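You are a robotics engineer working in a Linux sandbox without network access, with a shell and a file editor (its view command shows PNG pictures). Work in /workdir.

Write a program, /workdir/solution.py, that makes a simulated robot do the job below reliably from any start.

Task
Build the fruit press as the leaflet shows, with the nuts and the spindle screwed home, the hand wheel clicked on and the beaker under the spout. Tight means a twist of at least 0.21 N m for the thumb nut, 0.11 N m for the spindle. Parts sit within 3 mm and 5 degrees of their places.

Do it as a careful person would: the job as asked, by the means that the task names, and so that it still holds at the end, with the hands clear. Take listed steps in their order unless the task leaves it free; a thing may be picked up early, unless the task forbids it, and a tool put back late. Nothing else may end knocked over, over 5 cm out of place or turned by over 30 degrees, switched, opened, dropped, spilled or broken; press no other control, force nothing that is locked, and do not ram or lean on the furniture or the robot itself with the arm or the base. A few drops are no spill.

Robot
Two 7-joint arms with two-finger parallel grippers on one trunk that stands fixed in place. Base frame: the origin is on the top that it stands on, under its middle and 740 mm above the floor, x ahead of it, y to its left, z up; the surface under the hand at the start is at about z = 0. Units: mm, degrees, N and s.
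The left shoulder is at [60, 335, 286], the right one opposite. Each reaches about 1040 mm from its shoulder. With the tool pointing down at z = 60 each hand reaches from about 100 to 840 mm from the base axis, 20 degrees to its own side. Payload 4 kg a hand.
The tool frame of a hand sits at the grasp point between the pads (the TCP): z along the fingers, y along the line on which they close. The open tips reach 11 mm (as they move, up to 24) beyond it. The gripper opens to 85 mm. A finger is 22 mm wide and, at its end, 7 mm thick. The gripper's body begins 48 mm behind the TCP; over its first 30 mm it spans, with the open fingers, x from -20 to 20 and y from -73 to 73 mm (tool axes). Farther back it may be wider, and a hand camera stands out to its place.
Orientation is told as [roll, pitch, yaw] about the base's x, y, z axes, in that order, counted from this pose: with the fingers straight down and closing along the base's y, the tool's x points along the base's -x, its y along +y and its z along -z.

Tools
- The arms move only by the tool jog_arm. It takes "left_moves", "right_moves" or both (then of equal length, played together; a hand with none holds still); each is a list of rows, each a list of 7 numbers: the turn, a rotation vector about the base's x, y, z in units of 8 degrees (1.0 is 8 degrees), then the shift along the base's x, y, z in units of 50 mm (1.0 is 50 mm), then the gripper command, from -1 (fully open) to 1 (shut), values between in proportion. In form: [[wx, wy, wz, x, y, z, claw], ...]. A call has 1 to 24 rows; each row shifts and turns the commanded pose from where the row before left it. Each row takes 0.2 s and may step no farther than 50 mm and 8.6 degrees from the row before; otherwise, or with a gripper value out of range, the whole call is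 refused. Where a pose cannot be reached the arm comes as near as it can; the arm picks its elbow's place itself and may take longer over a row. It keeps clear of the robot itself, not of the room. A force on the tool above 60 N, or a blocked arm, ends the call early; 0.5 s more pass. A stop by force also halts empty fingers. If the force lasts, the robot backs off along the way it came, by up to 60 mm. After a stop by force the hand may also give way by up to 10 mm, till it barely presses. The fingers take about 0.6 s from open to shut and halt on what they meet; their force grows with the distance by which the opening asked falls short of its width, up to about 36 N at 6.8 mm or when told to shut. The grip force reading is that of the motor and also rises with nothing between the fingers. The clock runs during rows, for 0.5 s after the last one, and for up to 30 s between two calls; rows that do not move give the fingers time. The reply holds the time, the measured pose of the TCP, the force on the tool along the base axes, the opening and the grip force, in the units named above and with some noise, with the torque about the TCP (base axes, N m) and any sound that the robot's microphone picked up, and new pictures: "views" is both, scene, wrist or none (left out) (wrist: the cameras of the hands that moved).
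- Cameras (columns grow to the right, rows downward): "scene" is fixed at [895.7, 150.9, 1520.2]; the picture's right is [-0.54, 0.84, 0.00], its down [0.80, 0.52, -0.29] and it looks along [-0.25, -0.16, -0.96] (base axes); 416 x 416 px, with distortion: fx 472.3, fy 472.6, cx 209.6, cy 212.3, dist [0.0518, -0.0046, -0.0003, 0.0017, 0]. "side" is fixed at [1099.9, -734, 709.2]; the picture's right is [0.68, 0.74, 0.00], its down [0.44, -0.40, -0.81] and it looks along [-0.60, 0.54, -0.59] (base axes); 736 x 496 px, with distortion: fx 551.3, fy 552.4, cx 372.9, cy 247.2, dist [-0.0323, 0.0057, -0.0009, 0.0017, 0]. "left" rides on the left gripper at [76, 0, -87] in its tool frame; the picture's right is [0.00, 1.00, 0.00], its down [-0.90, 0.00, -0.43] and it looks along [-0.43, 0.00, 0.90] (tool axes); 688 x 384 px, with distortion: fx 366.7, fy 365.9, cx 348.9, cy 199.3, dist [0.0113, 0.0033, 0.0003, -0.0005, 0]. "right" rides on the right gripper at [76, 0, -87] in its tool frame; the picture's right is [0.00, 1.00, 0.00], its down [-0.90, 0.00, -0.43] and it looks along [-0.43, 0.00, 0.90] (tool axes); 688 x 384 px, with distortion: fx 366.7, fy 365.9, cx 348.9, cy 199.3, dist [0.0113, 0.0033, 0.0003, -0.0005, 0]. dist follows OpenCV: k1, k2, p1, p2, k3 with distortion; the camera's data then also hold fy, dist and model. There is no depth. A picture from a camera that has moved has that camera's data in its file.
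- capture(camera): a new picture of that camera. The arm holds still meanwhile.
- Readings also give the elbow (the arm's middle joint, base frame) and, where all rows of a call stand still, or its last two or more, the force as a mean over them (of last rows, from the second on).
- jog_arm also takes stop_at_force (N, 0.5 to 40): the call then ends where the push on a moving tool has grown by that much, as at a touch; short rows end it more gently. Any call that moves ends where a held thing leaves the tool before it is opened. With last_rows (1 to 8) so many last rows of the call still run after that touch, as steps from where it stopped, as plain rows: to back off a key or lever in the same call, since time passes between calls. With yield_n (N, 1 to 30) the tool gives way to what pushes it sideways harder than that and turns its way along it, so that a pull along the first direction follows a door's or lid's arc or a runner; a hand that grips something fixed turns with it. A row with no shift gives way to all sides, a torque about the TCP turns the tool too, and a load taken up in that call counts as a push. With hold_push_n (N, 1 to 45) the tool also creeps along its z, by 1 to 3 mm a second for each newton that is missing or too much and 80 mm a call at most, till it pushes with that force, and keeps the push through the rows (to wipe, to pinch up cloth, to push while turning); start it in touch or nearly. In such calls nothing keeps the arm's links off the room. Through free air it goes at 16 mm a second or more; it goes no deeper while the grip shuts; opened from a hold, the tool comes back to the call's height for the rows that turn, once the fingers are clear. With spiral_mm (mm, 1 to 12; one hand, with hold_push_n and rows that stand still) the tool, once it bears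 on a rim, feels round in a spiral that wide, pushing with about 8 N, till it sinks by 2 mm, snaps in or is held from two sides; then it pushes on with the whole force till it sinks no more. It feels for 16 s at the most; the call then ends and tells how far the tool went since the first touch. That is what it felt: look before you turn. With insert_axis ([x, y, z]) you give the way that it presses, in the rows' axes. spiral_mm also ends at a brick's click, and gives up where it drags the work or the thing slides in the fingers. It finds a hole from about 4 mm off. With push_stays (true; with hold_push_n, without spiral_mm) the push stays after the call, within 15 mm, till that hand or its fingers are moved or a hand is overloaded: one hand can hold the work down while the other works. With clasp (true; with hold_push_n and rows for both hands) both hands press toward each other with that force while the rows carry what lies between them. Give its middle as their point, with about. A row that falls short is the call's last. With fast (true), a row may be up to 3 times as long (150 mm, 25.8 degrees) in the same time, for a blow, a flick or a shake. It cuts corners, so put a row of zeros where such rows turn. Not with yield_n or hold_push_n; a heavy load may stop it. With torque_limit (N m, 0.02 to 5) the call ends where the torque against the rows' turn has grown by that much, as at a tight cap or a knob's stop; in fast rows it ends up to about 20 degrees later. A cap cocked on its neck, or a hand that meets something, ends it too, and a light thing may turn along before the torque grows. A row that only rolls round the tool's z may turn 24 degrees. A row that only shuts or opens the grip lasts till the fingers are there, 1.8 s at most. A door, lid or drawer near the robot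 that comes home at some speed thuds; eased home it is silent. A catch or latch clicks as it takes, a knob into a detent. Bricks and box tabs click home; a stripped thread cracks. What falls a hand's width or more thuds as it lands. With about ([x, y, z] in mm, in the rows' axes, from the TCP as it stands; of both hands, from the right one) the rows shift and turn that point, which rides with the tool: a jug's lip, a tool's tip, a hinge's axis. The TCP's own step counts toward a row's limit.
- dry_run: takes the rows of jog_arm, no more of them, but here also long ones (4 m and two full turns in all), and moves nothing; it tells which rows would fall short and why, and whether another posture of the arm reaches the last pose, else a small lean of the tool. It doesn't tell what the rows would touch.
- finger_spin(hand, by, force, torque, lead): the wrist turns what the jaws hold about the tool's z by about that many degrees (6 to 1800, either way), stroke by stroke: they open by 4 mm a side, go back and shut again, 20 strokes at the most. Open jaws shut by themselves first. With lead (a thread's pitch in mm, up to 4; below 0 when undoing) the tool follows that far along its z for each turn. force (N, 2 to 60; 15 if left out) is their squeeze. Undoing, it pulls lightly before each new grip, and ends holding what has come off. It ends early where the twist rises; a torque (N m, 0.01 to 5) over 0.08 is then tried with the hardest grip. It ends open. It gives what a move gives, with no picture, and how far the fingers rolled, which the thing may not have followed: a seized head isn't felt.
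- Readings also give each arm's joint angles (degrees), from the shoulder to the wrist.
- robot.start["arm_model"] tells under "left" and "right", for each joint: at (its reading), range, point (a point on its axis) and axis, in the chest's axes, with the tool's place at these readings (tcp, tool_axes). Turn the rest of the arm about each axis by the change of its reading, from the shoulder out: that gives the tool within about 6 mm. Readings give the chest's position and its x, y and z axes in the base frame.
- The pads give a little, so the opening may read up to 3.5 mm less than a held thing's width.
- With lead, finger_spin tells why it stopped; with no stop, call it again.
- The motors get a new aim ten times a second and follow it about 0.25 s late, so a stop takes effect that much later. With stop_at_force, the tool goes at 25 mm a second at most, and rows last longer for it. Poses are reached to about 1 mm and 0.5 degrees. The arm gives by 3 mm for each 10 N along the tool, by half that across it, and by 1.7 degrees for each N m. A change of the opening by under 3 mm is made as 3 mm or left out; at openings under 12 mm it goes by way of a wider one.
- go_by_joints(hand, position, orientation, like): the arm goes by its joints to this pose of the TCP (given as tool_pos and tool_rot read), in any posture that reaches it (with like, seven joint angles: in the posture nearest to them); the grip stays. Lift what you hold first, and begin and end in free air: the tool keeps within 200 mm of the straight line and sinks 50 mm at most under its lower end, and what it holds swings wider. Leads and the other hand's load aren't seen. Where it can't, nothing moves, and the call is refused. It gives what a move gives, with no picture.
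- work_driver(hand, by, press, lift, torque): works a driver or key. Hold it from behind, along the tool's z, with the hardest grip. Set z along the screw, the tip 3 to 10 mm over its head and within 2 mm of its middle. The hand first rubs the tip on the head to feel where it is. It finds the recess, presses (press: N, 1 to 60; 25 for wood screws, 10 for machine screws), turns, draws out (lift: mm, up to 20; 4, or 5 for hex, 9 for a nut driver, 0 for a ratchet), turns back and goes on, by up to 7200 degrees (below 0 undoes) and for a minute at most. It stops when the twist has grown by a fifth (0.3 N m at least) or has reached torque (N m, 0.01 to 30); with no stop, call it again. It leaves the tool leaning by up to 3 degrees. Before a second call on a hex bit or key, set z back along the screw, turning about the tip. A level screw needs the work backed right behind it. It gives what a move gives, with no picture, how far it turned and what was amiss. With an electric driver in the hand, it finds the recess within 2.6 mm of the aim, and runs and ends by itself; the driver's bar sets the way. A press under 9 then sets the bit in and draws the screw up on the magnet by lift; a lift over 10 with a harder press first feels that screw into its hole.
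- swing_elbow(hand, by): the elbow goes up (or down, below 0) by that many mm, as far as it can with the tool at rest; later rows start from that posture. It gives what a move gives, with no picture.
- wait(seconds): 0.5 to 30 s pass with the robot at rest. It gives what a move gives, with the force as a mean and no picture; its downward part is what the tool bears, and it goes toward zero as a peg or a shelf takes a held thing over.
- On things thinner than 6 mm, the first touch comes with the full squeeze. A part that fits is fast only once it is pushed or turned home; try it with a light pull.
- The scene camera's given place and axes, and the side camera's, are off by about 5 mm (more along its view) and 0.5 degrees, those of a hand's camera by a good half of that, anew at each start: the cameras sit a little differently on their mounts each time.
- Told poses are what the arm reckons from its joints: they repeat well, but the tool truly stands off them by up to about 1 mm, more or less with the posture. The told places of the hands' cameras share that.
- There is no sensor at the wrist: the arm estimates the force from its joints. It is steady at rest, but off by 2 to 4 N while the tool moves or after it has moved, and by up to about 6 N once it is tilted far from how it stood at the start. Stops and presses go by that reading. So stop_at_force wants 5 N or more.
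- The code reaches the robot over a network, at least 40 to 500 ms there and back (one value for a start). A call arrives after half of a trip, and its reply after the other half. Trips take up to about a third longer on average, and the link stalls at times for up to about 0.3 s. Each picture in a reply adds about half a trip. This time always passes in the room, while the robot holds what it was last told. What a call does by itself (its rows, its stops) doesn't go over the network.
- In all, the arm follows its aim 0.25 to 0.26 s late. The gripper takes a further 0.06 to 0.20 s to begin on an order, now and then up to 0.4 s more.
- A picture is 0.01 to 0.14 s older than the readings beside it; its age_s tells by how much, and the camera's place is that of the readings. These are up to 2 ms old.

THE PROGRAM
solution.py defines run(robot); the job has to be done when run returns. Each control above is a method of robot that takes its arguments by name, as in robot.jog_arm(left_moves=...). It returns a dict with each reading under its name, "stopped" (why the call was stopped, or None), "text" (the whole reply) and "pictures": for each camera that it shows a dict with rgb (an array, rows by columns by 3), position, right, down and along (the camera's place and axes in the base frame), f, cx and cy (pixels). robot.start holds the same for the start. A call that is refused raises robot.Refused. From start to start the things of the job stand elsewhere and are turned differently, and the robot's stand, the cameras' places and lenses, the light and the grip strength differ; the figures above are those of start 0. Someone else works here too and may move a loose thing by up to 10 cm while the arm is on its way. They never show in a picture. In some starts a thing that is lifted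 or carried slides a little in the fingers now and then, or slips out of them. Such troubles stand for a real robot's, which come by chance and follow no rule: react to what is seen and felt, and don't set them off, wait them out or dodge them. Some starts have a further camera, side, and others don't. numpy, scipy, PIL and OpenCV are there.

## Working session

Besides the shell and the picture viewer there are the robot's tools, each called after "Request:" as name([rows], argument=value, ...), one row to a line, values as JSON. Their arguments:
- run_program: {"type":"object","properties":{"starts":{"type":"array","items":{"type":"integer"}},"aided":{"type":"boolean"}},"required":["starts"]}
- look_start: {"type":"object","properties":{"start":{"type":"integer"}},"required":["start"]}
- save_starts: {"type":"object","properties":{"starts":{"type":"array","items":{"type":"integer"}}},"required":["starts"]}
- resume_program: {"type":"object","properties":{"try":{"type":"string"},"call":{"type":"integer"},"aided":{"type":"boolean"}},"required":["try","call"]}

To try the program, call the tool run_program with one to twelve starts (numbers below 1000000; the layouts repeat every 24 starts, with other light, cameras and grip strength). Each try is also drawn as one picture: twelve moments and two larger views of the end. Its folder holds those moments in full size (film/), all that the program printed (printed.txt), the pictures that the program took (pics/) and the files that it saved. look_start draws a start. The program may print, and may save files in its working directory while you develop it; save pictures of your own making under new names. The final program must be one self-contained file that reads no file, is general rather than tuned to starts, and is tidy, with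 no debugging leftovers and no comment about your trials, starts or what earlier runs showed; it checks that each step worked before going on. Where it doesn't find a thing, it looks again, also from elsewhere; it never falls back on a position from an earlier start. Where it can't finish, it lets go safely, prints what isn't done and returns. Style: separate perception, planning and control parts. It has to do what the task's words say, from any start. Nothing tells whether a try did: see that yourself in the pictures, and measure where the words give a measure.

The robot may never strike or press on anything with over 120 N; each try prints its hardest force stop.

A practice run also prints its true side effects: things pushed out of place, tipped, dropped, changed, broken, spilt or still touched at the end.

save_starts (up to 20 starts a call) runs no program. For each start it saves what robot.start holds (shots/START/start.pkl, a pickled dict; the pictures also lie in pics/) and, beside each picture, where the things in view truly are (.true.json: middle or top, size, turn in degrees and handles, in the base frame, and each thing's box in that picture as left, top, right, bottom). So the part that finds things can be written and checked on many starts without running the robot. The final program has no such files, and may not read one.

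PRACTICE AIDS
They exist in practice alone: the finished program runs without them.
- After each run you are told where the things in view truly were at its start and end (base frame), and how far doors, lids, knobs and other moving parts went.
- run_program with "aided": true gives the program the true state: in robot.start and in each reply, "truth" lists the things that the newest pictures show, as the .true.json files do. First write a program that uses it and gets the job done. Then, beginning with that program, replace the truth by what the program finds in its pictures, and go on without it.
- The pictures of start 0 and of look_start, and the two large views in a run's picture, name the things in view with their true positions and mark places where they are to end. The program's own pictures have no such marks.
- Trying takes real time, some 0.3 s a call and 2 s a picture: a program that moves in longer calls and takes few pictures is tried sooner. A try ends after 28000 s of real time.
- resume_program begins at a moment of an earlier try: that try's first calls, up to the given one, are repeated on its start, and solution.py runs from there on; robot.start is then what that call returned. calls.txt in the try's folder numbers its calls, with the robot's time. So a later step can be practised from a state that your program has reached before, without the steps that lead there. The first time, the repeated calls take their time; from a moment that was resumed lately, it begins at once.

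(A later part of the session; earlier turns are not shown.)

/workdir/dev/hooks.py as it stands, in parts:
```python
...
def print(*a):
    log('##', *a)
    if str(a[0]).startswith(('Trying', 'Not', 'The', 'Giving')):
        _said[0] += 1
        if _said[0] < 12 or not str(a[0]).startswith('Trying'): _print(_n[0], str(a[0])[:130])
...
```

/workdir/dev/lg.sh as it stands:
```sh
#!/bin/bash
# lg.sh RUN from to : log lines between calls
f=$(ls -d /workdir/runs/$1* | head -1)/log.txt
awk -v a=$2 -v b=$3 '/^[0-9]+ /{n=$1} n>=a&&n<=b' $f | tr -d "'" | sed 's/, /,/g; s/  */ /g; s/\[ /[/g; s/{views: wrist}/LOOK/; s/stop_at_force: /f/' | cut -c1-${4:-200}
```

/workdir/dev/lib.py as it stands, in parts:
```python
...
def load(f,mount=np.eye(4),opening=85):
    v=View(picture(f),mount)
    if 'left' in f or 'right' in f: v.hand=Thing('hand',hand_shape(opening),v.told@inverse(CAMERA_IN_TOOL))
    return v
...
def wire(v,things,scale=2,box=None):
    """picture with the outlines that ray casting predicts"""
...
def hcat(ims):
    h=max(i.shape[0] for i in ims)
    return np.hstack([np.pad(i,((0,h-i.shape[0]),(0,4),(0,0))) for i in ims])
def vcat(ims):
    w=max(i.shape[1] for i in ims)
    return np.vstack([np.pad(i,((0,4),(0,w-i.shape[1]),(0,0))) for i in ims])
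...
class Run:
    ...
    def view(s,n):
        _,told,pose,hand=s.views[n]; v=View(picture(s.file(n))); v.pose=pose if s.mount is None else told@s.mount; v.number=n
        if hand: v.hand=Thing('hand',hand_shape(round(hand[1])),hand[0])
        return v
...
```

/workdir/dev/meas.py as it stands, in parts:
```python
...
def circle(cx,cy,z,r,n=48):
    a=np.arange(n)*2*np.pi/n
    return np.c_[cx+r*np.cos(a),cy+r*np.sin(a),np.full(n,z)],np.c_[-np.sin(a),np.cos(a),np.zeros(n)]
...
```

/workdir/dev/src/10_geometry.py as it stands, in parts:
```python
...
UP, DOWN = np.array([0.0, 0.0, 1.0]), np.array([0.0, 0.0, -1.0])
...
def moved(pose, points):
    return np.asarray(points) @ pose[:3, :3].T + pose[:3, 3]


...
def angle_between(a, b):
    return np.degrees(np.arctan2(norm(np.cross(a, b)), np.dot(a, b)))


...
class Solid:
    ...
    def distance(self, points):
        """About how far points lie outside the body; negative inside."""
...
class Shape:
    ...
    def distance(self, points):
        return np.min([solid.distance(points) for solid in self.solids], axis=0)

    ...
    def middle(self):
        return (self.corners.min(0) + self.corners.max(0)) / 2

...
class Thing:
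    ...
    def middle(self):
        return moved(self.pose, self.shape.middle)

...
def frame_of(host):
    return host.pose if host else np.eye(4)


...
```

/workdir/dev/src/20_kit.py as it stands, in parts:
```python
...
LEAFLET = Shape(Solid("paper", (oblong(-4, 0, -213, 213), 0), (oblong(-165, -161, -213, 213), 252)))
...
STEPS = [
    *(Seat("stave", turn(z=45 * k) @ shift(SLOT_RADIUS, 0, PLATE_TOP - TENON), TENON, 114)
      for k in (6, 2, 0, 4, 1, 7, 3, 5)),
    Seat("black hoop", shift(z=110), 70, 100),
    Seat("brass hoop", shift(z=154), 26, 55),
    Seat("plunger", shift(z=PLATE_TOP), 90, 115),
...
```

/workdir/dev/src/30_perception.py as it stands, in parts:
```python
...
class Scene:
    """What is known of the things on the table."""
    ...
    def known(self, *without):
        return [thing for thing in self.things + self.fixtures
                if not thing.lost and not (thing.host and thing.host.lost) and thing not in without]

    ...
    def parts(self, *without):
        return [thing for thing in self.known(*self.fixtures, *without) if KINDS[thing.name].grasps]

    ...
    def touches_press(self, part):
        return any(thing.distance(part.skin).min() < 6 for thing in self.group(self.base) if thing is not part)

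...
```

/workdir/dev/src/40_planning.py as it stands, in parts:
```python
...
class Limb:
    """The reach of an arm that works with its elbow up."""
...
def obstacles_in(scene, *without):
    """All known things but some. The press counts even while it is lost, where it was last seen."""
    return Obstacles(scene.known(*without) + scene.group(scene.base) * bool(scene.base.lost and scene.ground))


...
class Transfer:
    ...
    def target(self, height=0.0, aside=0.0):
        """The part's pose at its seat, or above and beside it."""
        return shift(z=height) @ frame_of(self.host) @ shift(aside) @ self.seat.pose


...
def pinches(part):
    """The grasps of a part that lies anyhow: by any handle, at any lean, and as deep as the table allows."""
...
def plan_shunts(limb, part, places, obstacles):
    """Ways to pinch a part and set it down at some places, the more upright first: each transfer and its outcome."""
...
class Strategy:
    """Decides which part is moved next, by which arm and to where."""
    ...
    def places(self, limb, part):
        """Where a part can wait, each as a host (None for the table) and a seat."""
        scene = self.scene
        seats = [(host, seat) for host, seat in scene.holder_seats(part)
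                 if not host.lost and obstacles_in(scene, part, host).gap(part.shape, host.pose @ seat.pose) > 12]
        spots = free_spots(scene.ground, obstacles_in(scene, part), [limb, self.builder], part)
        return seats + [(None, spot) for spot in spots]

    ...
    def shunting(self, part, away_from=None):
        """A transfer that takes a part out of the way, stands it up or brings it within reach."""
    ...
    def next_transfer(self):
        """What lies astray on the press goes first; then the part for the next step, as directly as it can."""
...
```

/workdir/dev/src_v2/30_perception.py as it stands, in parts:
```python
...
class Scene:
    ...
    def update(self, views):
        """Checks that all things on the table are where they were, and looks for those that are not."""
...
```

```bash
cd /workdir/dev; cat lib.py | head -120; cat t31.py; ls ../runs/015_start48/pics | sed -n 1,200p | tr '\n' ' '
```

```text
import glob,json,pickle,sys,time,re,os
import builtins
for _f in sorted(glob.glob('/workdir/dev/src/[0-9]*.py')): exec(compile(open(_f).read(),_f,'exec'))
np.set_printoptions(suppress=True,precision=2,linewidth=170)
def picture(f):
    f=f[:-4] if f.endswith('.png') else f
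    p=json.load(open(f+'.json')); p['rgb']=cv2.imread(f+'.png')[...,::-1].copy(); return p
def load(f,mount=np.eye(4),opening=85):
    v=View(picture(f),mount)
    if 'left' in f or 'right' in f: v.hand=Thing('hand',hand_shape(opening),v.told@inverse(CAMERA_IN_TOOL))
    return v
def truth(folder):
    T={}
    for f in glob.glob(folder+'/000_*.true.json'):
        d=json.load(open(f)); d=d if isinstance(d,list) else d.get('things',d)
        for t in d: T[(t['name'],tuple(t['centre']))]=t
    return list(T.values())
def wire(v,things,scale=2,box=None):
    """picture with the outlines that ray casting predicts"""
    h,w=v.rgb.shape[:2]; x0,y0,x1,y1=box or (0,0,w,h)
    U,V=np.meshgrid(np.arange(x0*scale,x1*scale),np.arange(y0*scale,y1*scale))
    px=np.c_[(U.ravel()+.5)/scale-.5,(V.ravel()+.5)/scale-.5]
    out=[v.cast(things,px[i:i+100000]) for i in range(0,len(px),100000)]
    d,n,m=(np.concatenate(x) for x in zip(*out)); d=d.reshape(U.shape); n=n.reshape(*U.shape,3); m=m.reshape(U.shape)
    e=np.zeros(U.shape,bool)
    e[:,1:]|=(m[:,1:]!=m[:,:-1])|((n[:,1:]*n[:,:-1]).sum(2)<.88)|(np.abs(d[:,1:]-d[:,:-1])>5)
    e[1:]|=(m[1:]!=m[:-1])|((n[1:]*n[:-1]).sum(2)<.88)|(np.abs(d[1:]-d[:-1])>5)
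    im=cv2.resize(v.rgb[y0:y1,x0:x1,::-1],None,fx=scale,fy=scale,interpolation=cv2.INTER_CUBIC).clip(0,255).astype(np.uint8)
    im[e&((U+V)%4<2)]=(0,255,0)
    return im
def hcat(ims):
    h=max(i.shape[0] for i in ims)
    return np.hstack([np.pad(i,((0,h-i.shape[0]),(0,4),(0,0))) for i in ims])
def vcat(ims):
    w=max(i.shape[1] for i in ims)
    return np.vstack([np.pad(i,((0,4),(0,w-i.shape[1]),(0,0))) for i in ims])
M21=nudge([-0.06,3.4,3.26,0.09,-0.25,0.11])
P21=shift(504,252.07)@turn(z=9.5)
def truth_things(items):
    out=[]
    for t in items:
        n,(x,y,z),a=t['name'],t['centre'],t.get('yaw',0) or 0
        if n=='fruit press base': out.append(Thing('base',BASE,shift(x,y)@turn(z=a-90)@shift(-28.5)))
        elif n=='stave': out.append(Thing('stave',STAVE,shift(x,y,z-51)@turn(z=a+90)))
        elif n=='cross beam': out.append(Thing('beam',BEAM,shift(x,y,z-10)@turn(z=a+90)))
        elif n=='black hoop': out.append(Thing(n,BLACK_HOOP,shift(x,y,z-8)@turn(z=a-90)))
        elif n=='brass hoop': out.append(Thing(n,BRASS_HOOP,shift(x,y,z-8)@turn(z=a-90)))
        elif n=='plunger': out.append(Thing(n,PLUNGER,shift(x,y,z-51)))
        elif n=='thumb nut': out.append(Thing('nut',NUT,shift(x,y,z-12)))
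        elif n=='juice beaker': out.append(Thing('beaker',BEAKER,shift(x,y,z-24)))
    st=[t for t in out if t.name=='stave']
    if len(st)==8:
        c=np.mean([t.pose[:3,3] for t in st],0); out.append(Thing('rack',RACK,shift(c[0],c[1])@turn(z=heading(st[0].pose))))
    return out
def dots(o,scale=2,box=None,im=None):
    v=o.view; h,w=v.rgb.shape[:2]
    if im is None: im=cv2.resize(v.rgb[...,::-1],None,fx=scale,fy=scale,interpolation=cv2.INTER_CUBIC).clip(0,255).astype(np.uint8)
    if len(o.points):
        off,tr=o.matches(np.zeros(len(o.points)),.8)
        for p,t in zip(o.pixels,tr/o.weights.clip(1e-6)):
            cv2.circle(im,tuple(int(round(x)) for x in (p+.5)*scale-.5),1,(0,255,0) if t>.4 else (255,0,255),-1)
    if box=='auto' and len(o.points):
        a=np.maximum(o.pixels.min(0)-15,0)*scale; b=(o.pixels.max(0)+15)*scale; im=im[int(a[1]):int(b[1]),int(a[0]):int(b[0])]
    return im
def pstr(T): return '(%.2f %.2f %.2f | %.2f %.2f %.2f)'%(*T[:3,3],*Rotation.from_matrix(T[:3,:3]).as_euler('xyz',degrees=True))
from scipy.spatial import cKDTree
def dimfit(make,p0,views,poses,others=None,sig=(1,1,1,.2,.2,.3),psig=3,rounds=4,first=(4,4,1,0,0,3),show=True):
    """fits the dimensions p0 (dict) of make(p) with a loose pose per view"""
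    names=list(p0); p=np.array([p0[k] for k in names],float); start=p.copy()
    mk=lambda p: make(type('P',(),dict(zip(names,p))))
    lines=lambda sh:[np.vstack(x) for x in zip(*(s.lines() for s in sh.solids))]
    poses=[P.copy() for P in poses]; others=others or [[]]*len(views); sig=np.array(sig,float)
    sh=mk(p)
    if first is not None:
        for i,v in enumerate(views): poses[i]=fit([v],[Thing('x',sh,poses[i])],others[i],poses[i]@shift(*sh.middle),first).motion@poses[i]
    pri=np.zeros((len(views),6))
    for rd in range(rounds):
        sh=mk(p); S,E=lines(sh); L=norm(E-S,axis=1); cnt=np.where(L>8.6,np.round(L/2.5),1).astype(int)
        line=np.repeat(np.arange(len(S)),cnt); share=np.concatenate([(np.arange(n)+.5)/n for n in cnt])[:,None]
        pts=S[line]*(1-share)+E[line]*share; tree=cKDTree(pts); D=[]
        for k in range(len(p)):
            q=p.copy(); q[k]+=.01; S2,E2=lines(mk(q)); D.append(((S2[line]*(1-share)+E2[line]*share)-pts)/.01)
        D=np.array(D); n=len(p)+6*len(views); J=[]; O=[]
        for i,v in enumerate(views):
            o=Outline(v,[Thing('x',sh,poses[i])],others[i],8); fr=poses[i]@shift(*sh.middle); r=o.rates(fr)
            idx=tree.query(moved(inverse(poses[i]),o.points))[1]
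            j=np.zeros((len(idx),n)); j[:,:len(p)]=np.einsum('knd,nd->nk',D[:,idx],r[:,:3]); j[:,len(p)+6*i:len(p)+6*i+6]=r*sig
            J.append(j); O.append(o)
        x=np.zeros(n)
        for blur in ((3,2.5,2,1.5) if rd==0 else (2,1.5,1.2,1)) if rd<2 else (1.2,1,.8,.8):
            A=np.diag(np.r_[np.full(len(p),1/psig**2),np.ones(n-len(p))]); b=np.r_[(start-p)/psig**2,-pri.ravel()]; sup=0;ext=0
            for o,j in zip(O,J):
                off,t=o.matches(j@x,blur); A=A+j.T@(j*t[:,None]); b=b+j.T@(off*t); sup+=t.sum(); ext+=o.weights.sum()
            x=np.linalg.solve(A,b)
        p=p+x[:len(p)]; d=x[len(p):].reshape(-1,6); pri+=d
        for i in range(len(views)):
            poses[i]=poses[i]@shift(*sh.middle)@nudge(d[i]*sig)@shift(*-sh.middle)
    sd=np.sqrt(np.diag(np.linalg.inv(A)))
    print('support %.2f'%(sup/ext),' '.join('%s=%.2f(%.2f)'%z for z in zip(names,p,sd)))
    if show:
        for P in poses: print('  ',pstr(P))
    return mk(p),poses
class Run:
    def __init__(s,name):
        s.dir=glob.glob(f'/workdir/runs/{name}*')[0]; d=pickle.load(open(s.dir+'/dump.pkl','rb')); s.records=d['records']; s.states=d['states']
        s.files=sorted(glob.glob(s.dir+'/pics/*[te].json')); s.files=[f for f in s.files if 'true' not in f]
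        s.pos=np.array([json.load(open(f))['position'] for f in s.files]); s.mount=None; s.shots='/workdir/shots/%d/pics'%(int(s.dir.split('start')[-1])%24)
        s.views={v[0]:v for r in s.records for v in r['views']}
    def file(s,n): return s.files[norm(s.pos-s.views[n][1][:3,3],axis=1).argmin()][:-5]
    def view(s,n):
        _,told,pose,hand=s.views[n]; v=View(picture(s.file(n))); v.pose=pose if s.mount is None else told@s.mount; v.number=n
        if hand: v.hand=Thing('hand',hand_shape(round(hand[1])),hand[0])
        return v
    def rec(s,i):
        r=s.records[i]; un=lambda L:[Thing(n,globals()[sh],p) for n,sh,p in L]
        return [s.view(v[0]) for v in r['views']],un(r['things']),un(r['others']),r['frame'],r['spread'],r['motion']
    def find(s,name): return [i for i,r in enumerate(s.records) if r['things'][0][0]==name and r['views'][0][3] is not None and r['views'][0][0]>13]
def crop(v,thing,scale=3,pad=14,overlay=None):
    px=v.project(moved(thing.pose,thing.shape.corners)); h,w=v.rgb.shape[:2]
    x0,y0=np.clip(px.min(0)-pad,0,[w-8,h-8]).astype(int); x1,y1=np.clip(px.max(0)+pad,8,[w,h]).astype(int)
"""Scene.hunt, check and Strategy on the sampled drops"""
from lib import *
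from t23 import part_colours
import lib
def scene_of(d):
    S=Scene(); K=list(d['K']); used=[]
    for t in S.things:
        if not t.host:
            m=next((k for k in K if k.name==t.name),None)
            if m: K.remove(m); t.pose=m.pose; t.lost=False; S.ground+=list(moved(t.pose,t.shape.corners)[:,:2])
    for t in S.things:
        if t.host:
            m=next((k for k in K if k.name==t.name),None)
            if m:
                K.remove(m); t.pose=m.pose
                for seat in STEPS:
                    if seat.name==t.name and norm((S.base.pose@seat.pose-t.pose)[:3,3])<4: t.host,t.built=S.base,seat
            else: S.lose(t)
    return S
for s in sys.argv[1:]:
    R,D=drops('014_start'+s)
    for i,d in enumerate(D[:2]):
        if len(d['V'])<4: continue
        S=scene_of(d); part=next(t for t in S.things if t.lost and t.name==d['name']); part.pose=d['at']; S.colours[part.name]=[part_colours(R,d)]
        t0=time.time(); V=d['V'][1:]; S.hunt(V,part,d['at'][:3,3]); t1=time.time()
        gone=S.check(V,part); t2=time.time(); g2=S.check_staves(V,part); t3=time.time()
        limbs=[Limb([60,335*k,286]) for k in (1,-1)]; plan=Strategy(S,limbs).next_transfer()
        print(s,i,part.name,'lost' if part.lost else 'found','built' if part.built else '','press' if not part.lost and S.touches_press(part) else '',[t.name for t in gone+g2],plan and (plan.part is part,plan.host and plan.host.name,round(plan.cost,1)),np.diff([t0,t1,t2,t3,time.time()]).round())
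000_left.json 000_left.png 000_right.json 000_right.png 000_scene.json 000_scene.png 000_side.json 000_side.png 009_scene.json 009_scene.png 012_right.json 012_right.png 016_left.json 016_left.png 020_right.json 020_right.png 023_right.json 023_right.png 026_right.json 026_right.png 030_right.json 030_right.png 033_right.json 033_right.png 036_right.json 036_right.png 038_right.json 038_right.png 046_right.json 046_right.png 054_right.json 054_right.png 058_right.json 058_right.png 060_right.json 060_right.png 068_right.json 068_right.png 075_right.json 075_right.png 079_right.json 079_right.png 081_right.json 081_right.png 088_right.json 088_right.png 096_right.json 096_right.png 099_right.json 099_right.png 101_right.json 101_right.png 112_right.json 112_right.png 115_right.json 115_right.png 117_right.json 117_right.png 119_right.json 119_right.png 123_right.json 123_right.png 125_right.json 125_right.png 133_right.json 133_right.png 140_right.json 140_right.png 143_right.json 143_right.png 145_right.json 145_right.png 152_right.json 152_right.png 159_right.json 159_right.png 161_right.json 161_right.png 163_right.json 163_right.png 170_right.json 170_right.png 178_right.json 178_right.png 180_right.json 180_right.png 182_right.json 182_right.png 190_right.json 190_right.png 196_right.json 196_right.png 199_right.json 199_right.png 201_right.json 201_right.png 214_right.json 214_right.png 216_right.json 216_right.png 218_right.json 218_right.png 220_right.json 220_right.png 224_right.json 224_right.png 226_right.json 226_right.png 228_right.json 228_right.png 230_right.json 230_right.png 235_right.json 235_right.png 237_right.json 237_right.png 242_right.json 242_right.png 249_right.json 249_right.png 251_right.json 251_right.png 253_right.json 253_right.png 258_right.json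 258_right.png 265_right.json 265_right.png 267_right.json 267_right.png 269_right.json 269_right.png 275_right.json 275_right.png 281_right.json 281_right.png 283_right.json 283_right.png 285_right.json 285_right.png 291_right.json 291_right.png 297_right.json 297_right.png 300_right.json 300_right.png 302_right.json 302_right.png 311_right.json 311_right.png 313_right.json 313_right.png 315_right.json 315_right.png 317_right.json 317_right.png 320_right.json 320_right.png 322_right.json 322_right.png 327_right.json 327_right.png 333_right.json 333_right.png 335_right.json 335_right.png 337_right.json 337_right.png 343_right.json 343_right.png 349_right.json 349_right.png 351_right.json 351_right.png 353_right.json 353_right.png 358_right.json 358_right.png 365_right.json 365_right.png 367_right.json 367_right.png 369_right.json 369_right.png 374_right.json 374_right.png 380_right.json 380_right.png 384_left.json 384_left.png 386_left.json 386_left.png 388_left.json 388_left.png 391_left.json 391_left.png 393_left.json 393_left.png 395_left.json 395_left.png 
```

```bash
cd /workdir/dev; cat >> lib.py <<'EOF'
def state(run,call):
    R=Run(run); s=R.states[call]; S=Scene(); T=S.things
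    for t,(n,p,h,l,lost,sought,b) in zip(T,s['things']):
        t.pose,t.host,t.lift,t.lost,t.sought,t.built=p,None if h is None else T[h],l,lost,sought,None if b is None else STEPS[b]
    S.fixtures=[Thing('leaflet',LEAFLET,p) for p in s['fixtures']]; S.ground=list(s['ground'].astype(float))
    S.colours.update({k:[c.astype(np.float32) for c in v] for k,v in s['colours'].items()})
    limbs=[Limb([60,335*k,286]) for k in (1,-1)]
    for l,a in zip(limbs,s['arms']): l.shunned=list(a[5])
    return R,S,limbs
def lastviews(R,call,n=2,overlay=None,scale=1):
    ns=sorted(k for k in R.views if k<=call)[-n:]
    return [wire(R.view(k),overlay,scale) if overlay else R.view(k).rgb[...,::-1].astype(np.uint8) for k in ns]
def huntviews(R,i,overlay=False):
    h=pickle.load(open(R.dir+'/dump.pkl','rb'))['hunts'][i]
    for v in h['views']: R.views[v[0]]=v
    V=[R.view(v[0]) for v in h['views']]
    part=Thing(h['part'][0],globals()[h['part'][1]],h['result'][1])
    return h,V,part
def pplan(p):
    return p and f"{p.part.name}@{p.part.middle.round()} {'L' if p.limb.shoulder[1]>0 else 'R'} cost {p.cost:.1f} w{p.grasp.width} -> {p.host and p.host.name} {p.target()[:3,3].round()} tilt {angle_between(p.target()[:3,2],UP):.0f}"
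EOF
cat > t40.py <<'EOF'
from lib import *
R,S,L=state('015_start48',212)
h,V,part=huntviews(R,2) if len(sys.argv)<2 else huntviews(R,int(sys.argv[1]))
cv2.imwrite('/tmp/a.png',vcat([hcat([v.rgb[...,::-1].astype(np.uint8) for v in V[:2]])]))
st=[t for t in S.parts() if t.fallen][0]
for t in S.known(): print(t.name,t.middle,round(t.distance(st.skin).min(),1))
print(st.pose)
G=Strategy(S,L); print(pplan(G.shunting(st)))
ob=obstacles_in(S,st)
for l in L:
    print(len(list(pinches(st))), [ (p[0] and p[0].name,(frame_of(p[0])@p[1].pose)[:2,3]) for p in G.places(l,st)])
    print([pplan(p) for p,a in islice(plan_shunts(l,st,G.places(l,st),ob),5)])
EOF
OMP_NUM_THREADS=1 python3 t40.py 1
```

```text
base [402.03 -80.56 123.5 ] 22.4
rack [ 699.92 -221.93    9.5 ] 174.7
beam [271.92 262.05  10.  ] 319.8
black hoop [229.62  28.65   7.6 ] 264.9
brass hoop [ 530.83 -269.13    7.95] 44.4
plunger [ 577.28 -404.76   51.  ] 134.3
block [92.67 95.17 23.65] 428.3
beaker [460.82  67.43  23.65] 305.0
wheel [178.15 216.29  14.5 ] 486.7
nut [308.24 126.63  12.  ] 376.2
nut [386.87 131.93  12.  ] 373.0
stave [417.23 -66.08 126.9 ] 135.2
stave [381.61 -50.3  126.9 ] 196.7
stave [329.49 -99.95 126.9 ] 138.0
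stave [ 397.09 -306.59   15.09] -0.0
stave [ 415.48 -138.04  126.9 ] 80.5
stave [345.26 -64.34 126.9 ] 161.4
stave [ 343.52 -136.3   126.9 ] 102.7
stave [ 431.26 -102.42  126.9 ] 138.0
spindle [92.67 95.17 46.2 ] 444.5
leaflet [ 414.61 -547.27  126.  ] -1.6
[[  -1.      0.01    0.04  394.74]
 [  -0.04    0.     -1.   -255.74]
 [  -0.01   -1.     -0.     15.18]
 [   0.      0.      0.      1.  ]]
None
328 [('rack', array([ 741.31, -293.73])), ('rack', array([ 701.64, -260.1 ])), ('rack', array([ 661.98, -226.47])), ('rack', array([ 622.32, -192.84])), ('rack', array([ 777.52, -251.01])), ('rack', array([ 737.86, -217.38])), ('rack', array([ 698.2 , -183.75])), ('rack', array([ 658.54, -150.13])), (None, array([570.84, -89.25])), (None, array([230.84,  30.75])), (None, array([ 530.84, -269.25])), (None, array([390.84,  50.75])), (None, array([ 550.84, -169.25]))]
[]
328 [('rack', array([ 741.31, -293.73])), ('rack', array([ 701.64, -260.1 ])), ('rack', array([ 661.98, -226.47])), ('rack', array([ 622.32, -192.84])), ('rack', array([ 777.52, -251.01])), ('rack', array([ 737.86, -217.38])), ('rack', array([ 698.2 , -183.75])), ('rack', array([ 658.54, -150.13])), (None, array([ 530.84, -269.25])), (None, array([570.84, -89.25])), (None, array([ 550.84, -169.25])), (None, array([230.84, 150.75])), (None, array([ 650.84, -329.25]))]
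[]
```

View /tmp/a.png

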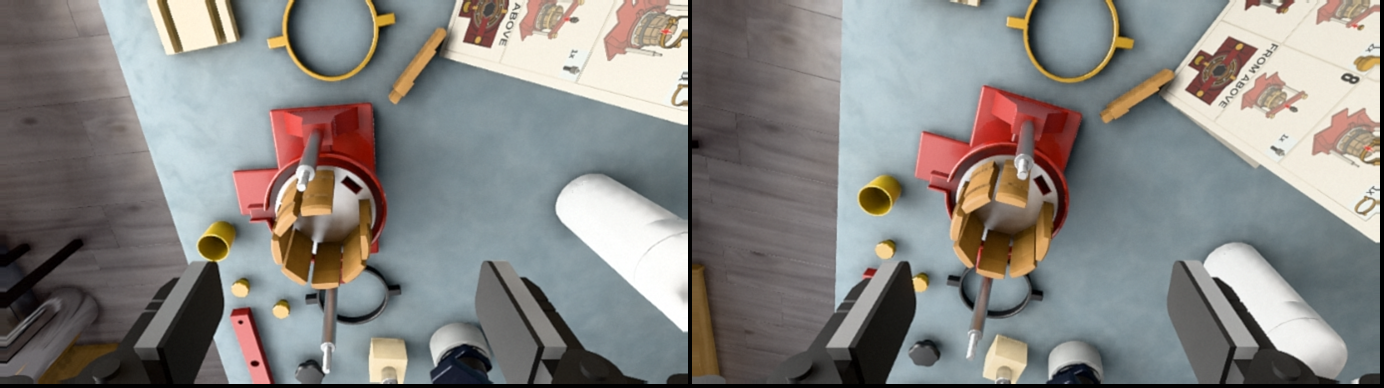

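```bash
cd /workdir/dev; cat > sh.sh <<'EOF'
#!/bin/bash
./lg.sh $1 $2 $3 ${4:-140} | grep -a "^##\|^====\|TRUE\|LOSE\|DROP\|STOP\|held thing\|reach\|hunt#" | grep -av "## touched\|## find" | sed 's/ J [-0-9 ]*$//; s/ cpu [0-9]*//; s/Trying again,as/T:/'
EOF
chmod +x sh.sh; ./sh.sh 015_start49 205 372
```

```text
 TRUE stave [364.0,145.0,8.0] yaw -168.0 tilt 90
 hunt#0
## hunt stave 55 [363. 144. 6.] 91
 LOSE stave [363.2 144.1 5.5]
 hunt#1
## hunt stave 153 [364. 144. 7.] 91
==== step 7 stave TRANSFER at call 220
## PLAN stave left 10.81 32 0.84 None
226 t676 l jog5 {f9} p[364.8,148.0,38.9] r[0.0,-10.0,102.0] F[3.6,0.0,0.8] w42.0 STOP4: force
 LOSE stave [363.4 145.8 7. ]
## T: the stave did not come along with the fingers.
==== step 7 stave SEARCH stave False at call 228
 hunt#2
## hunt stave 144 [363. 144. 7.] 91
==== step 7 stave TRANSFER at call 236
## PLAN stave left 10.57 32 0.88 None
242 t741 l jog5 {f9} p[362.1,155.6,35.9] r[0.1,10.0,101.8] F[0.0,0.7,0.8] w42.5 STOP5: force
 LOSE stave [363.6 145.3 6.7]
## T: the stave did not come along with the fingers.
==== step 7 stave SEARCH stave False at call 244
 hunt#3
## hunt stave 132 [363. 144. 7.] 91
==== step 7 stave TRANSFER at call 252
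## PLAN stave left 11.51 32 0.69 None
## grip stave 31.7
 TRUE stave [741.0,177.0,45.0] yaw 165.0 tilt 89
264 t826 l jog13 {f7} p[742.8,182.0,23.7] r[0.1,-0.4,-105.2] F[1.1,0.6,2.2] w31.7 STOP8: force
 LOSE stave [740.8 176. 8. ]
==== step 7 stave SEARCH stave False at call 266
 TRUE stave [741.0,176.0,8.0] yaw 165.0 tilt 90
 hunt#4
## hunt stave 140 [741. 176. 7.] 90
==== step 7 stave TRANSFER at call 275
## PLAN stave left 10.99 32 0.79 None
 TRUE stave [688.0,151.0,8.0] yaw 163.0 tilt 90
 LOSE stave [740.9 175.6 6.6]
## T: the stave is not where it should be.
==== step 7 stave SEARCH stave False at call 277
 hunt#5
## hunt stave 146 [688. 151. 7.] 89
==== step 7 stave TRANSFER at call 286
## PLAN stave left 11.04 32 0.86 None
## grip stave 31.9
 TRUE stave [741.0,176.0,44.0] yaw -165.0 tilt 91
297 t975 l jog13 {f7} p[738.0,182.3,24.6] r[2.5,-0.3,-74.8] F[0.7,0.6,2.4] w31.9 STOP8: force
 LOSE stave [740.8 176. 8. ]
==== step 7 stave SEARCH stave False at call 299
 TRUE stave [741.0,176.0,8.0] yaw -165.0 tilt 90
 hunt#6
## hunt stave 153 [741. 176. 7.] 89
==== step 7 stave TRANSFER at call 308
## PLAN stave left 9.95 32 0.78 None
## grip stave 31.7
 TRUE stave [741.0,176.0,45.0] yaw -105.0 tilt 91
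320 t1060 l jog12 {f7} p[735.0,177.4,24.8] r[-1.1,0.3,165.2] F[0.5,-0.7,3.1] w31.7 STOP8: force
 LOSE stave [740.8 176. 8. ]
## Giving up on a step: the stave could not be put in its place
==== step 8 black hoop TRANSFER at call 324
## PLAN black hoop left 1.63 12 0.4 base
 TRUE stave [742.0,176.0,8.0] yaw -105.0 tilt 90
329 t1080 l jog5 {f9} p[341.5,452.4,39.8] r[-0.1,5.8,-175.3] F[0.8,0.0,2.3] w25.5 STOP5: force
 LOSE black hoop [419.4 459.4 7.6]
## T: the black hoop did not come along with the fingers.
==== step 8 black hoop SEARCH black hoop False at call 331
 hunt#7
## hunt black hoop 210 [420. 459. 7.] 0
==== step 8 black hoop TRANSFER at call 339
## PLAN black hoop left 4.63 12 0.4 base
## grip black hoop 12.1
 TRUE black hoop [523.0,240.0,219.0] yaw 94.0 tilt 0
353 t1159 l jog5 {f7} p[444.5,234.7,138.1] r[-0.2,6.4,-175.4] F[0.9,0.9,1.3] w12.1 STOP5: force
 TRUE black hoop [522.0,241.0,118.0] yaw 95.0 tilt 0
## seated black hoop True [-0. 0.3 1.1] [0.2 0.3 0.6]
==== step 9 brass hoop TRANSFER at call 357
## PLAN brass hoop left 0.83 12 0.4 base
## grip brass hoop 12.1
DROP brass hoop [509.7 29.7 78. ]
## T: the left arm was stopped: a drop was injected.
==== step 9 brass hoop EMPTY at call 367
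 LOSE brass hoop [509.6 29.7 86. ]
==== step 9 brass hoop SEARCH brass hoop False at call 370
```

```bash
cd /workdir/dev; ./lg.sh 015_start49 221 229 200| grep -av "fit#"; ./lg.sh 015_start49 239 243 200| grep -av "fit#"; ./lg.sh 015_start49 325 346 200 | grep -av "fit#"; cat > t41.py <<'EOF'
from lib import *
R,S,L=state('015_start49',252)
V=[R.view(k) for k in sorted(R.views) if k in (222,224,225,238,239,240,241,326,328)]
print([v.number for v in V])
cv2.imwrite('/tmp/a.png',vcat([hcat([v.rgb[...,::-1].astype(np.uint8) for v in V[i:i+2]]) for i in (0,len(V)-2)]))
EOF
OMP_NUM_THREADS=1 python3 t41.py
```

```text
221 t669 l jog24 p[365.1,138.1,133.5] r[0.0,-10.2,101.9] F[1.3,-0.1,1.1] w62.5 J 30 26 -10 110 13 53 30
222 t670 l jog2 p[364.7,138.4,88.1] r[0.0,-10.1,101.9] F[1.1,-0.8,0.6] w62.5 J 31 31 -8 113 15 45 27
223 t671 l jog1 LOOK p[365.0,138.5,88.6] r[0.0,-10.0,101.9] F[1.1,-1.0,0.5] w62.5 J 31 31 -8 113 15 45 27
224 t673 l jog4 p[363.5,146.5,47.1] r[0.0,-10.1,102.0] F[1.4,0.3,2.1] w42.5 J 33 36 -6 116 16 37 27
225 t674 l jog1 LOOK p[363.6,146.3,47.5] r[0.0,-10.0,102.0] F[1.1,0.1,2.2] w42.5 J 33 36 -6 116 16 37 27
226 t676 l jog5 {f9} p[364.8,148.0,38.9] r[0.0,-10.0,102.0] F[3.6,0.0,0.8] w42.0 STOP4: force J 32 37 -6 116 17 36 26
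 LOSE stave [363.4 145.8 7. ]
227 t678 l jog1 p[363.7,147.8,39.5] r[0.0,-10.1,101.9] F[3.4,0.5,1.3] w42.0 J 33 37 -6 116 17 36 26
228 t679 l jog1 p[361.7,146.1,47.3] r[0.0,-10.0,101.4] F[1.6,0.7,1.1] w42.5 J 33 36 -6 116 17 37 27
## Trying again,as the stave did not come along with the fingers.
==== step 7 stave SEARCH stave False at call 228 cpu 193
229 t683 l jog15 p[350.8,50.6,313.6] r[0.1,0.3,82.9] F[1.9,-0.4,0.1] w42.5 J 30 14 -17 90 4 77 49
239 t736 l jog1 LOOK p[358.7,164.6,88.7] r[0.1,10.1,101.8] F[0.7,1.2,0.2] w62.5 J 17 23 -6 130 -16 22 71
240 t738 l jog4 p[361.1,157.5,46.2] r[0.1,10.0,101.8] F[0.5,2.3,1.3] w42.5 J 16 31 -8 131 -18 14 72
241 t739 l jog1 LOOK p[361.4,157.5,46.4] r[0.1,10.1,101.8] F[-0.1,2.0,1.5] w42.5 J 16 31 -8 131 -18 14 72
242 t741 l jog5 {f9} p[362.1,155.6,35.9] r[0.1,10.0,101.8] F[0.0,0.7,0.8] w42.5 STOP5: force J 16 33 -9 131 -18 12 72
 LOSE stave [363.6 145.3 6.7]
243 t742 l jog1 p[361.3,156.2,36.5] r[0.0,10.1,101.8] F[1.6,0.2,0.9] w42.0 J 16 33 -9 131 -18 12 72
325 t1073 l jog8 p[344.7,463.0,157.6] r[-0.2,5.8,173.8] F[1.4,1.0,1.9] w46.4 J -1 11 32 128 -15 38 50
326 t1074 l jog1 LOOK p[344.7,463.0,157.5] r[-0.2,5.8,173.8] F[1.0,1.4,2.0] w46.4 J -1 11 32 128 -15 38 50
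 TRUE stave [742.0,176.0,8.0] yaw -105.0 tilt 90
327 t1076 l jog5 p[341.8,453.5,50.2] r[-0.1,5.8,-175.3] F[2.0,0.8,0.5] w25.5 J -13 27 16 138 -42 14 64
328 t1077 l jog1 LOOK p[341.9,453.3,50.6] r[-0.1,5.9,-175.3] F[2.0,0.8,0.3] w25.5 J -14 27 16 138 -43 14 64
329 t1080 l jog5 {f9} p[341.5,452.4,39.8] r[-0.1,5.8,-175.3] F[0.8,0.0,2.3] w25.5 STOP5: force J -17 29 12 138 -45 11 66
 LOSE black hoop [419.4 459.4 7.6]
330 t1081 l jog1 p[341.9,452.6,39.8] r[-0.1,5.8,-175.3] F[0.8,0.2,1.7] w25.5 J -17 29 12 138 -45 11 66
331 t1082 l jog2 p[342.0,452.6,50.6] r[0.1,6.4,-175.0] F[0.7,0.5,0.8] w25.5 J -15 27 14 138 -43 13 65
## Trying again,as the black hoop did not come along with the fingers.
==== step 8 black hoop SEARCH black hoop False at call 331 cpu 381
332 t1087 l jog21 p[465.8,375.6,304.7] r[0.3,0.1,119.3] F[1.1,1.0,1.3] w25.5 J 16 15 30 91 -8 76 76
333 t1089 l jog1 LOOK p[465.6,375.7,304.6] r[0.3,0.2,119.4] F[1.0,1.0,1.3] w85.1 J 16 15 30 91 -8 76 76
334 t1091 l jog5 p[492.1,396.5,304.9] r[-0.3,0.0,139.1] F[1.5,-0.4,0.7] w85.1 J 15 19 34 86 -11 78 60
335 t1092 l jog1 LOOK p[491.9,396.3,305.0] r[-0.4,0.0,139.0] F[1.5,-0.4,0.9] w85.1 J 15 19 34 86 -11 78 60
336 t1097 l jog18 p[437.0,553.4,304.4] r[0.2,-0.1,-100.9] F[-0.2,-0.6,0.8] w85.1 J 10 26 64 86 -24 82 -25
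337 t1098 l jog1 LOOK p[437.3,553.2,304.7] r[0.2,-0.1,-101.0] F[0.1,-0.9,1.1] w85.1 J 10 26 63 86 -24 82 -25
338 t1100 l jog5 p[404.3,554.3,305.4] r[0.3,-0.2,-81.0] F[0.6,0.9,1.6] w85.1 J 15 25 72 92 -24 81 -40
339 t1102 l jog1 LOOK p[404.4,554.3,305.3] r[0.2,-0.2,-81.1] F[0.7,0.9,1.6] w85.1 J 15 25 72 91 -24 81 -40
 hunt#7
## hunt black hoop 210 [420. 459. 7.] 0
==== step 8 black hoop TRANSFER at call 339 cpu 402
## PLAN black hoop left 4.63 12 0.4 base
340 t1127 l jog16 p[342.5,466.9,158.0] r[-0.2,6.0,174.5] F[1.2,0.5,1.2] w46.4 J 8 12 44 129 -19 39 55
341 t1128 l jog1 LOOK p[342.8,467.0,158.0] r[-0.1,6.0,174.6] F[0.8,1.5,1.4] w46.4 J 8 12 44 129 -19 39 55
342 t1131 l jog5 p[342.3,466.4,49.8] r[-0.1,6.0,174.6] F[0.6,0.4,2.5] w26.4 J -13 28 22 136 -49 18 84
343 t1132 l jog1 LOOK p[342.7,466.6,50.1] r[-0.1,6.0,174.6] F[0.7,0.3,2.4] w26.4 J -13 28 22 136 -49 18 84
344 t1134 l jog5 {f9} p[342.6,467.1,28.5] r[-0.1,6.0,174.6] F[0.6,0.1,2.3] w26.4 J -20 32 13 137 -56 12 91
345 t1136 l jog1 p[342.6,466.9,28.4] r[-0.1,6.0,174.6] F[0.8,0.9,4.1] w12.1 J -20 32 13 137 -56 12 91
## grip black hoop 12.1
346 t1138 l jog6 {f20} p[342.4,467.7,58.5] r[-0.1,5.9,174.6] F[-0.5,-0.1,0.1] w12.1 J -11 27 24 136 -46 20 81
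[225, 239, 241, 326, 328]
```

View /tmp/a.png

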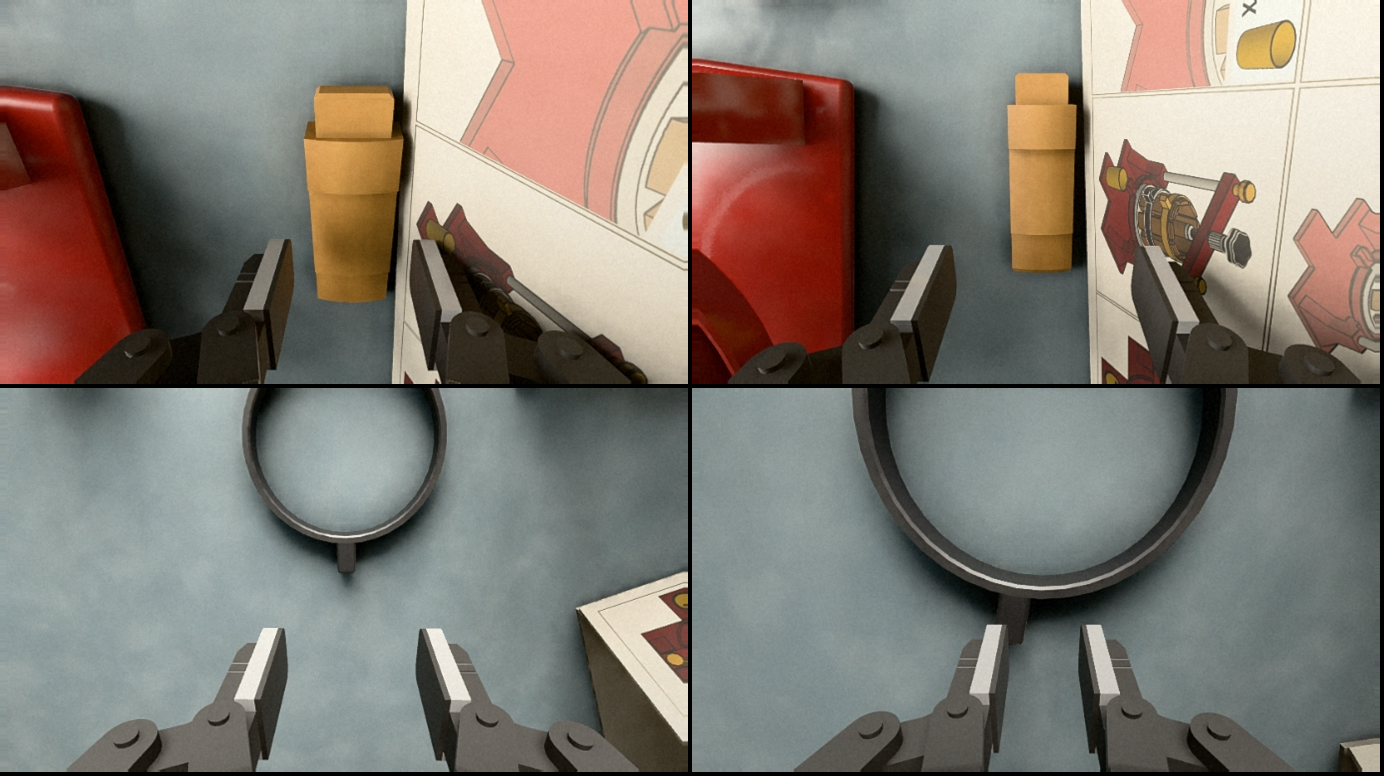

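```bash
cd /workdir/dev; ./lg.sh 015_start49 326 329 200 | grep -a "fit#"; grep -a "leaflet" ../runs/015_start49/log.txt | head; grep -a "black hoop" ../runs/015_start49/log.txt | head -20 | cut -c1-200
```

```text
 fit#208 v326 black hoopx1 sup 0.60 ext 144 d[-3.3 4.7 0. ] [0. 0. 10.6] -> [419.8 459.2 0. ] 4.7 mid[419.8 459.2 7.6]
 fit#209 v328 black hoopx1 sup 0.48 ext 133 d[-0.4 0.2 0. ] [0. 0. 0.2] -> [419.4 459.4 0. ] 4.9 mid[419.4 459.4 7.6]
   fit#5 v0 leafletx1 sup 0.72 ext 142 d[0.8 0.4 0.4] [ 0.   0.  -0.8] -> [344.3 108.8   0.4] 14.5 mid[264.4  88.1 126.4]
   fit#6 v0 leafletx1 sup 0.33 ext 144 d[0.1 3.2 0. ] [ 0.  0. -1.] -> [322.9 191.1   0. ] 14.3 mid[242.9 170.7 126. ]
   fit#7 v0 leafletx1 sup 0.30 ext 145 d[-2.7 -6.4  1.2] [0.  0.  0.3] -> [307.6 255.8   1.2] 14.1 mid[227.6 235.7 127.2]
   fit#8 v0 leafletx1 sup 0.29 ext 122 d[-3.9  0.5 -0.5] [ 0.   0.  -3.7] -> [ 143.9 -199.8   -0.5] -30.7 mid[  72.9 -157.7  125.5]
   fit#9 v0 leafletx1 sup 0.25 ext 157 d[ 2.3 -2.4  1.1] [ 0.   0.  -1.8] -> [215.8 -77.2   1.1] -30.3 mid[144.6 -35.6 127.1]
   fit#10 v0 leafletx1 sup 0.25 ext 129 d[-7.   0.4 -0.2] [ 0.   0.  -1.9] -> [ 104.  -268.    -0.2] -30.3 mid[  32.8 -226.3  125.8]
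   fit#11 v7 leafletx1 sup 0.72 ext 142 d[0.8 0.4 0.4] [ 0.   0.  -0.8] -> [344.3 108.8   0.4] 14.5 mid[264.4  88.1 126.4]
   fit#12 v7 leafletx1 sup 0.33 ext 144 d[-0.1 -1.6  0.2] [ 0.   0.  -0.8] -> [324.  186.6   0.2] 14.5 mid[244.1 166.  126.2]
   fit#13 v7 leafletx1 sup 0.37 ext 132 d[-2.5  1.2  0.4] [0.  0.  0.6] -> [358.5  53.6   0.4] 14.4 mid[278.5  33.1 126.4]
## find leaflet 0.7 [-175. -127.]
   fit#27 v9 black hoopx1 sup 0.64 ext 88 d[-1.9 -1.  -0.8] [ 0.   0.  -1.5] -> [422.6 454.2  -0.8] 174.1 mid[422.6 454.2   6.8]
   fit#28 v9 black hoopx1 sup 0.45 ext 127 d[-1.8  0.6 -2.6] [0.  0.  1.4] -> [510.   25.3  -2.6] -179.1 mid[510.   25.3   5. ]
   fit#29 v9 black hoopx1 sup 0.63 ext 120 d[18.3  4.3  3.1] [ 0.  0. -3.] -> [424.9 450.2   3.1] 100.0 mid[424.9 450.2  10.7]
   fit#30 v12 black hoopx1 sup 0.50 ext 128 d[ 4.1  1.3 -2.9] [ 0.   0.  -0.9] -> [416.5 457.4  -2.9] 174.7 mid[416.5 457.4   4.7]
## find black hoop 0.57 [423. 454.]
==== step 8 black hoop TRANSFER at call 324 cpu 380
## PLAN black hoop left 1.63 12 0.4 base
   fit#208 v326 black hoopx1 sup 0.60 ext 144 d[-3.3  4.7  0. ] [ 0.   0.  10.6] -> [419.8 459.2   0. ] 4.7 mid[419.8 459.2   7.6]
   fit#209 v328 black hoopx1 sup 0.48 ext 133 d[-0.4  0.2  0. ] [0.  0.  0.2] -> [419.4 459.4   0. ] 4.9 mid[419.4 459.4   7.6]
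   LOSE black hoop [419.4 459.4   7.6]
## Trying again, as the black hoop did not come along with the fingers.
==== step 8 black hoop SEARCH black hoop False at call 331 cpu 381
## hunt black hoop 210 [420. 459.   7.] 0
==== step 8 black hoop TRANSFER at call 339 cpu 402
## PLAN black hoop left 4.63 12 0.4 base
   fit#228 v341 black hoopx1 sup 0.64 ext 141 d[ 0.2 -0.1  0. ] [0.  0.  0.2] -> [420.  459.3   0. ] -5.4 mid[420.  459.3   7.6]
   fit#229 v343 black hoopx1 sup 0.58 ext 133 d[-0.3  0.2  0. ] [ 0.   0.  -0.1] -> [419.7 459.5   0. ] -5.5 mid[419.7 459.5   7.6]
## grip black hoop 12.1
   TRUE black hoop [523.0, 240.0, 219.0] yaw 94.0 tilt 0
   fit#230 v349 black hoopx1 sup 0.60 ext 98 d[ 0.5  0.1 -1.3] [-0.1 -0.5  0.3] -> [523.1 239.4 211.3] 3.7 mid[523.2 239.4 218.9]
```

```bash
cd /workdir/dev; cat >> lib.py <<'EOF'
def topmap(S,extra=(),size=900,spots=()):
    im=np.full((size,size,3),255,np.uint8); k=size/1300
    P=lambda p:(int((650-p[1])*k),int((1000-p[0])*k))
    g=np.array(S.ground); h=g[ConvexHull(g).vertices]; cv2.polylines(im,[np.array([P(p) for p in h])],True,(200,200,200),1)
    for t in list(S.known())+list(extra):
        for s in t.shape.solids:
            c=moved(t.pose,s.rings.reshape(-1,3)); hull=cv2.convexHull(np.array([P(p) for p in c]))
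            cv2.polylines(im,[hull],True,(0,0,255) if t in extra else (0,140,0) if t.fallen else (0,0,0),1)
    for y in (335,-335): cv2.circle(im,P((60,y)),6,(255,0,0),-1)
    for p in spots: cv2.circle(im,P(p),4,(255,0,255),-1)
    return im[:int(1050*k)]
EOF
cat > t42.py <<'EOF'
from lib import *
R,S,L=state(sys.argv[1],int(sys.argv[2]))
sts=[t for t in S.parts() if t.fallen or (not t.built and S.touches_press(t))]
G=Strategy(S,L); spots=[]
for st in sts[:1]:
  print(st.name,st.middle,st.pose[:3,2],st.pose[:3,0],[(t.name,round(t.distance(st.skin).min(),1)) for t in S.known(st) if t.distance(st.skin).min()<40])
  ob=obstacles_in(S,st)
  for l in L:
    pl=G.places(l,st); spots+=[p[1].pose[:2,3] for p in pl if not p[0]]
    print([ (p[1].pose[:2,3].round()) for p in pl if not p[0]])
    for p,a in islice(plan_shunts(l,st,pl,ob),6): print('   ',pplan(p),a.pose[:2,2].round(1))
t=time.time(); print(pplan(G.next_transfer()),time.time()-t)
cv2.imwrite('/tmp/a.png',topmap(S,spots=spots))
EOF
OMP_NUM_THREADS=1 python3 t42.py 015_start49 275
```

```text
stave [740.85 175.64   6.63] [0.26 0.97 0.01] [-0.04  0.    1.  ] [('rack', np.float64(32.2))]
[array([741., 176.]), array([661., 156.]), array([561., 416.]), array([641., 336.]), array([521., 516.])]
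    stave@[741. 176.   7.] L cost 11.0 w32 -> None [741. 125.   8.] tilt 90 [0. 1.]
    stave@[741. 176.   7.] L cost 11.0 w32 -> None [728. 127.   8.] tilt 90 [0.3 1. ]
    stave@[741. 176.   7.] L cost 12.8 w32 -> None [557. 480.   8.] tilt 90 [-0.7  0.7]
    stave@[741. 176.   7.] L cost 10.2 w32 -> None [790. 163.   8.] tilt 90 [-1.   0.3]
    stave@[741. 176.   7.] L cost 11.5 w32 -> None [610. 429.   8.] tilt 90 [-1.  -0.3]
    stave@[741. 176.   7.] L cost 10.2 w32 -> None [610. 429.   8.] tilt 90 [-1.  -0.3]
[array([741., 176.]), array([661., 136.]), array([601., -44.]), array([521.,  36.]), array([601.,  76.])]
stave@[741. 176.   7.] L cost 11.0 w32 -> None [741. 125.   8.] tilt 90 4.054975748062134
```

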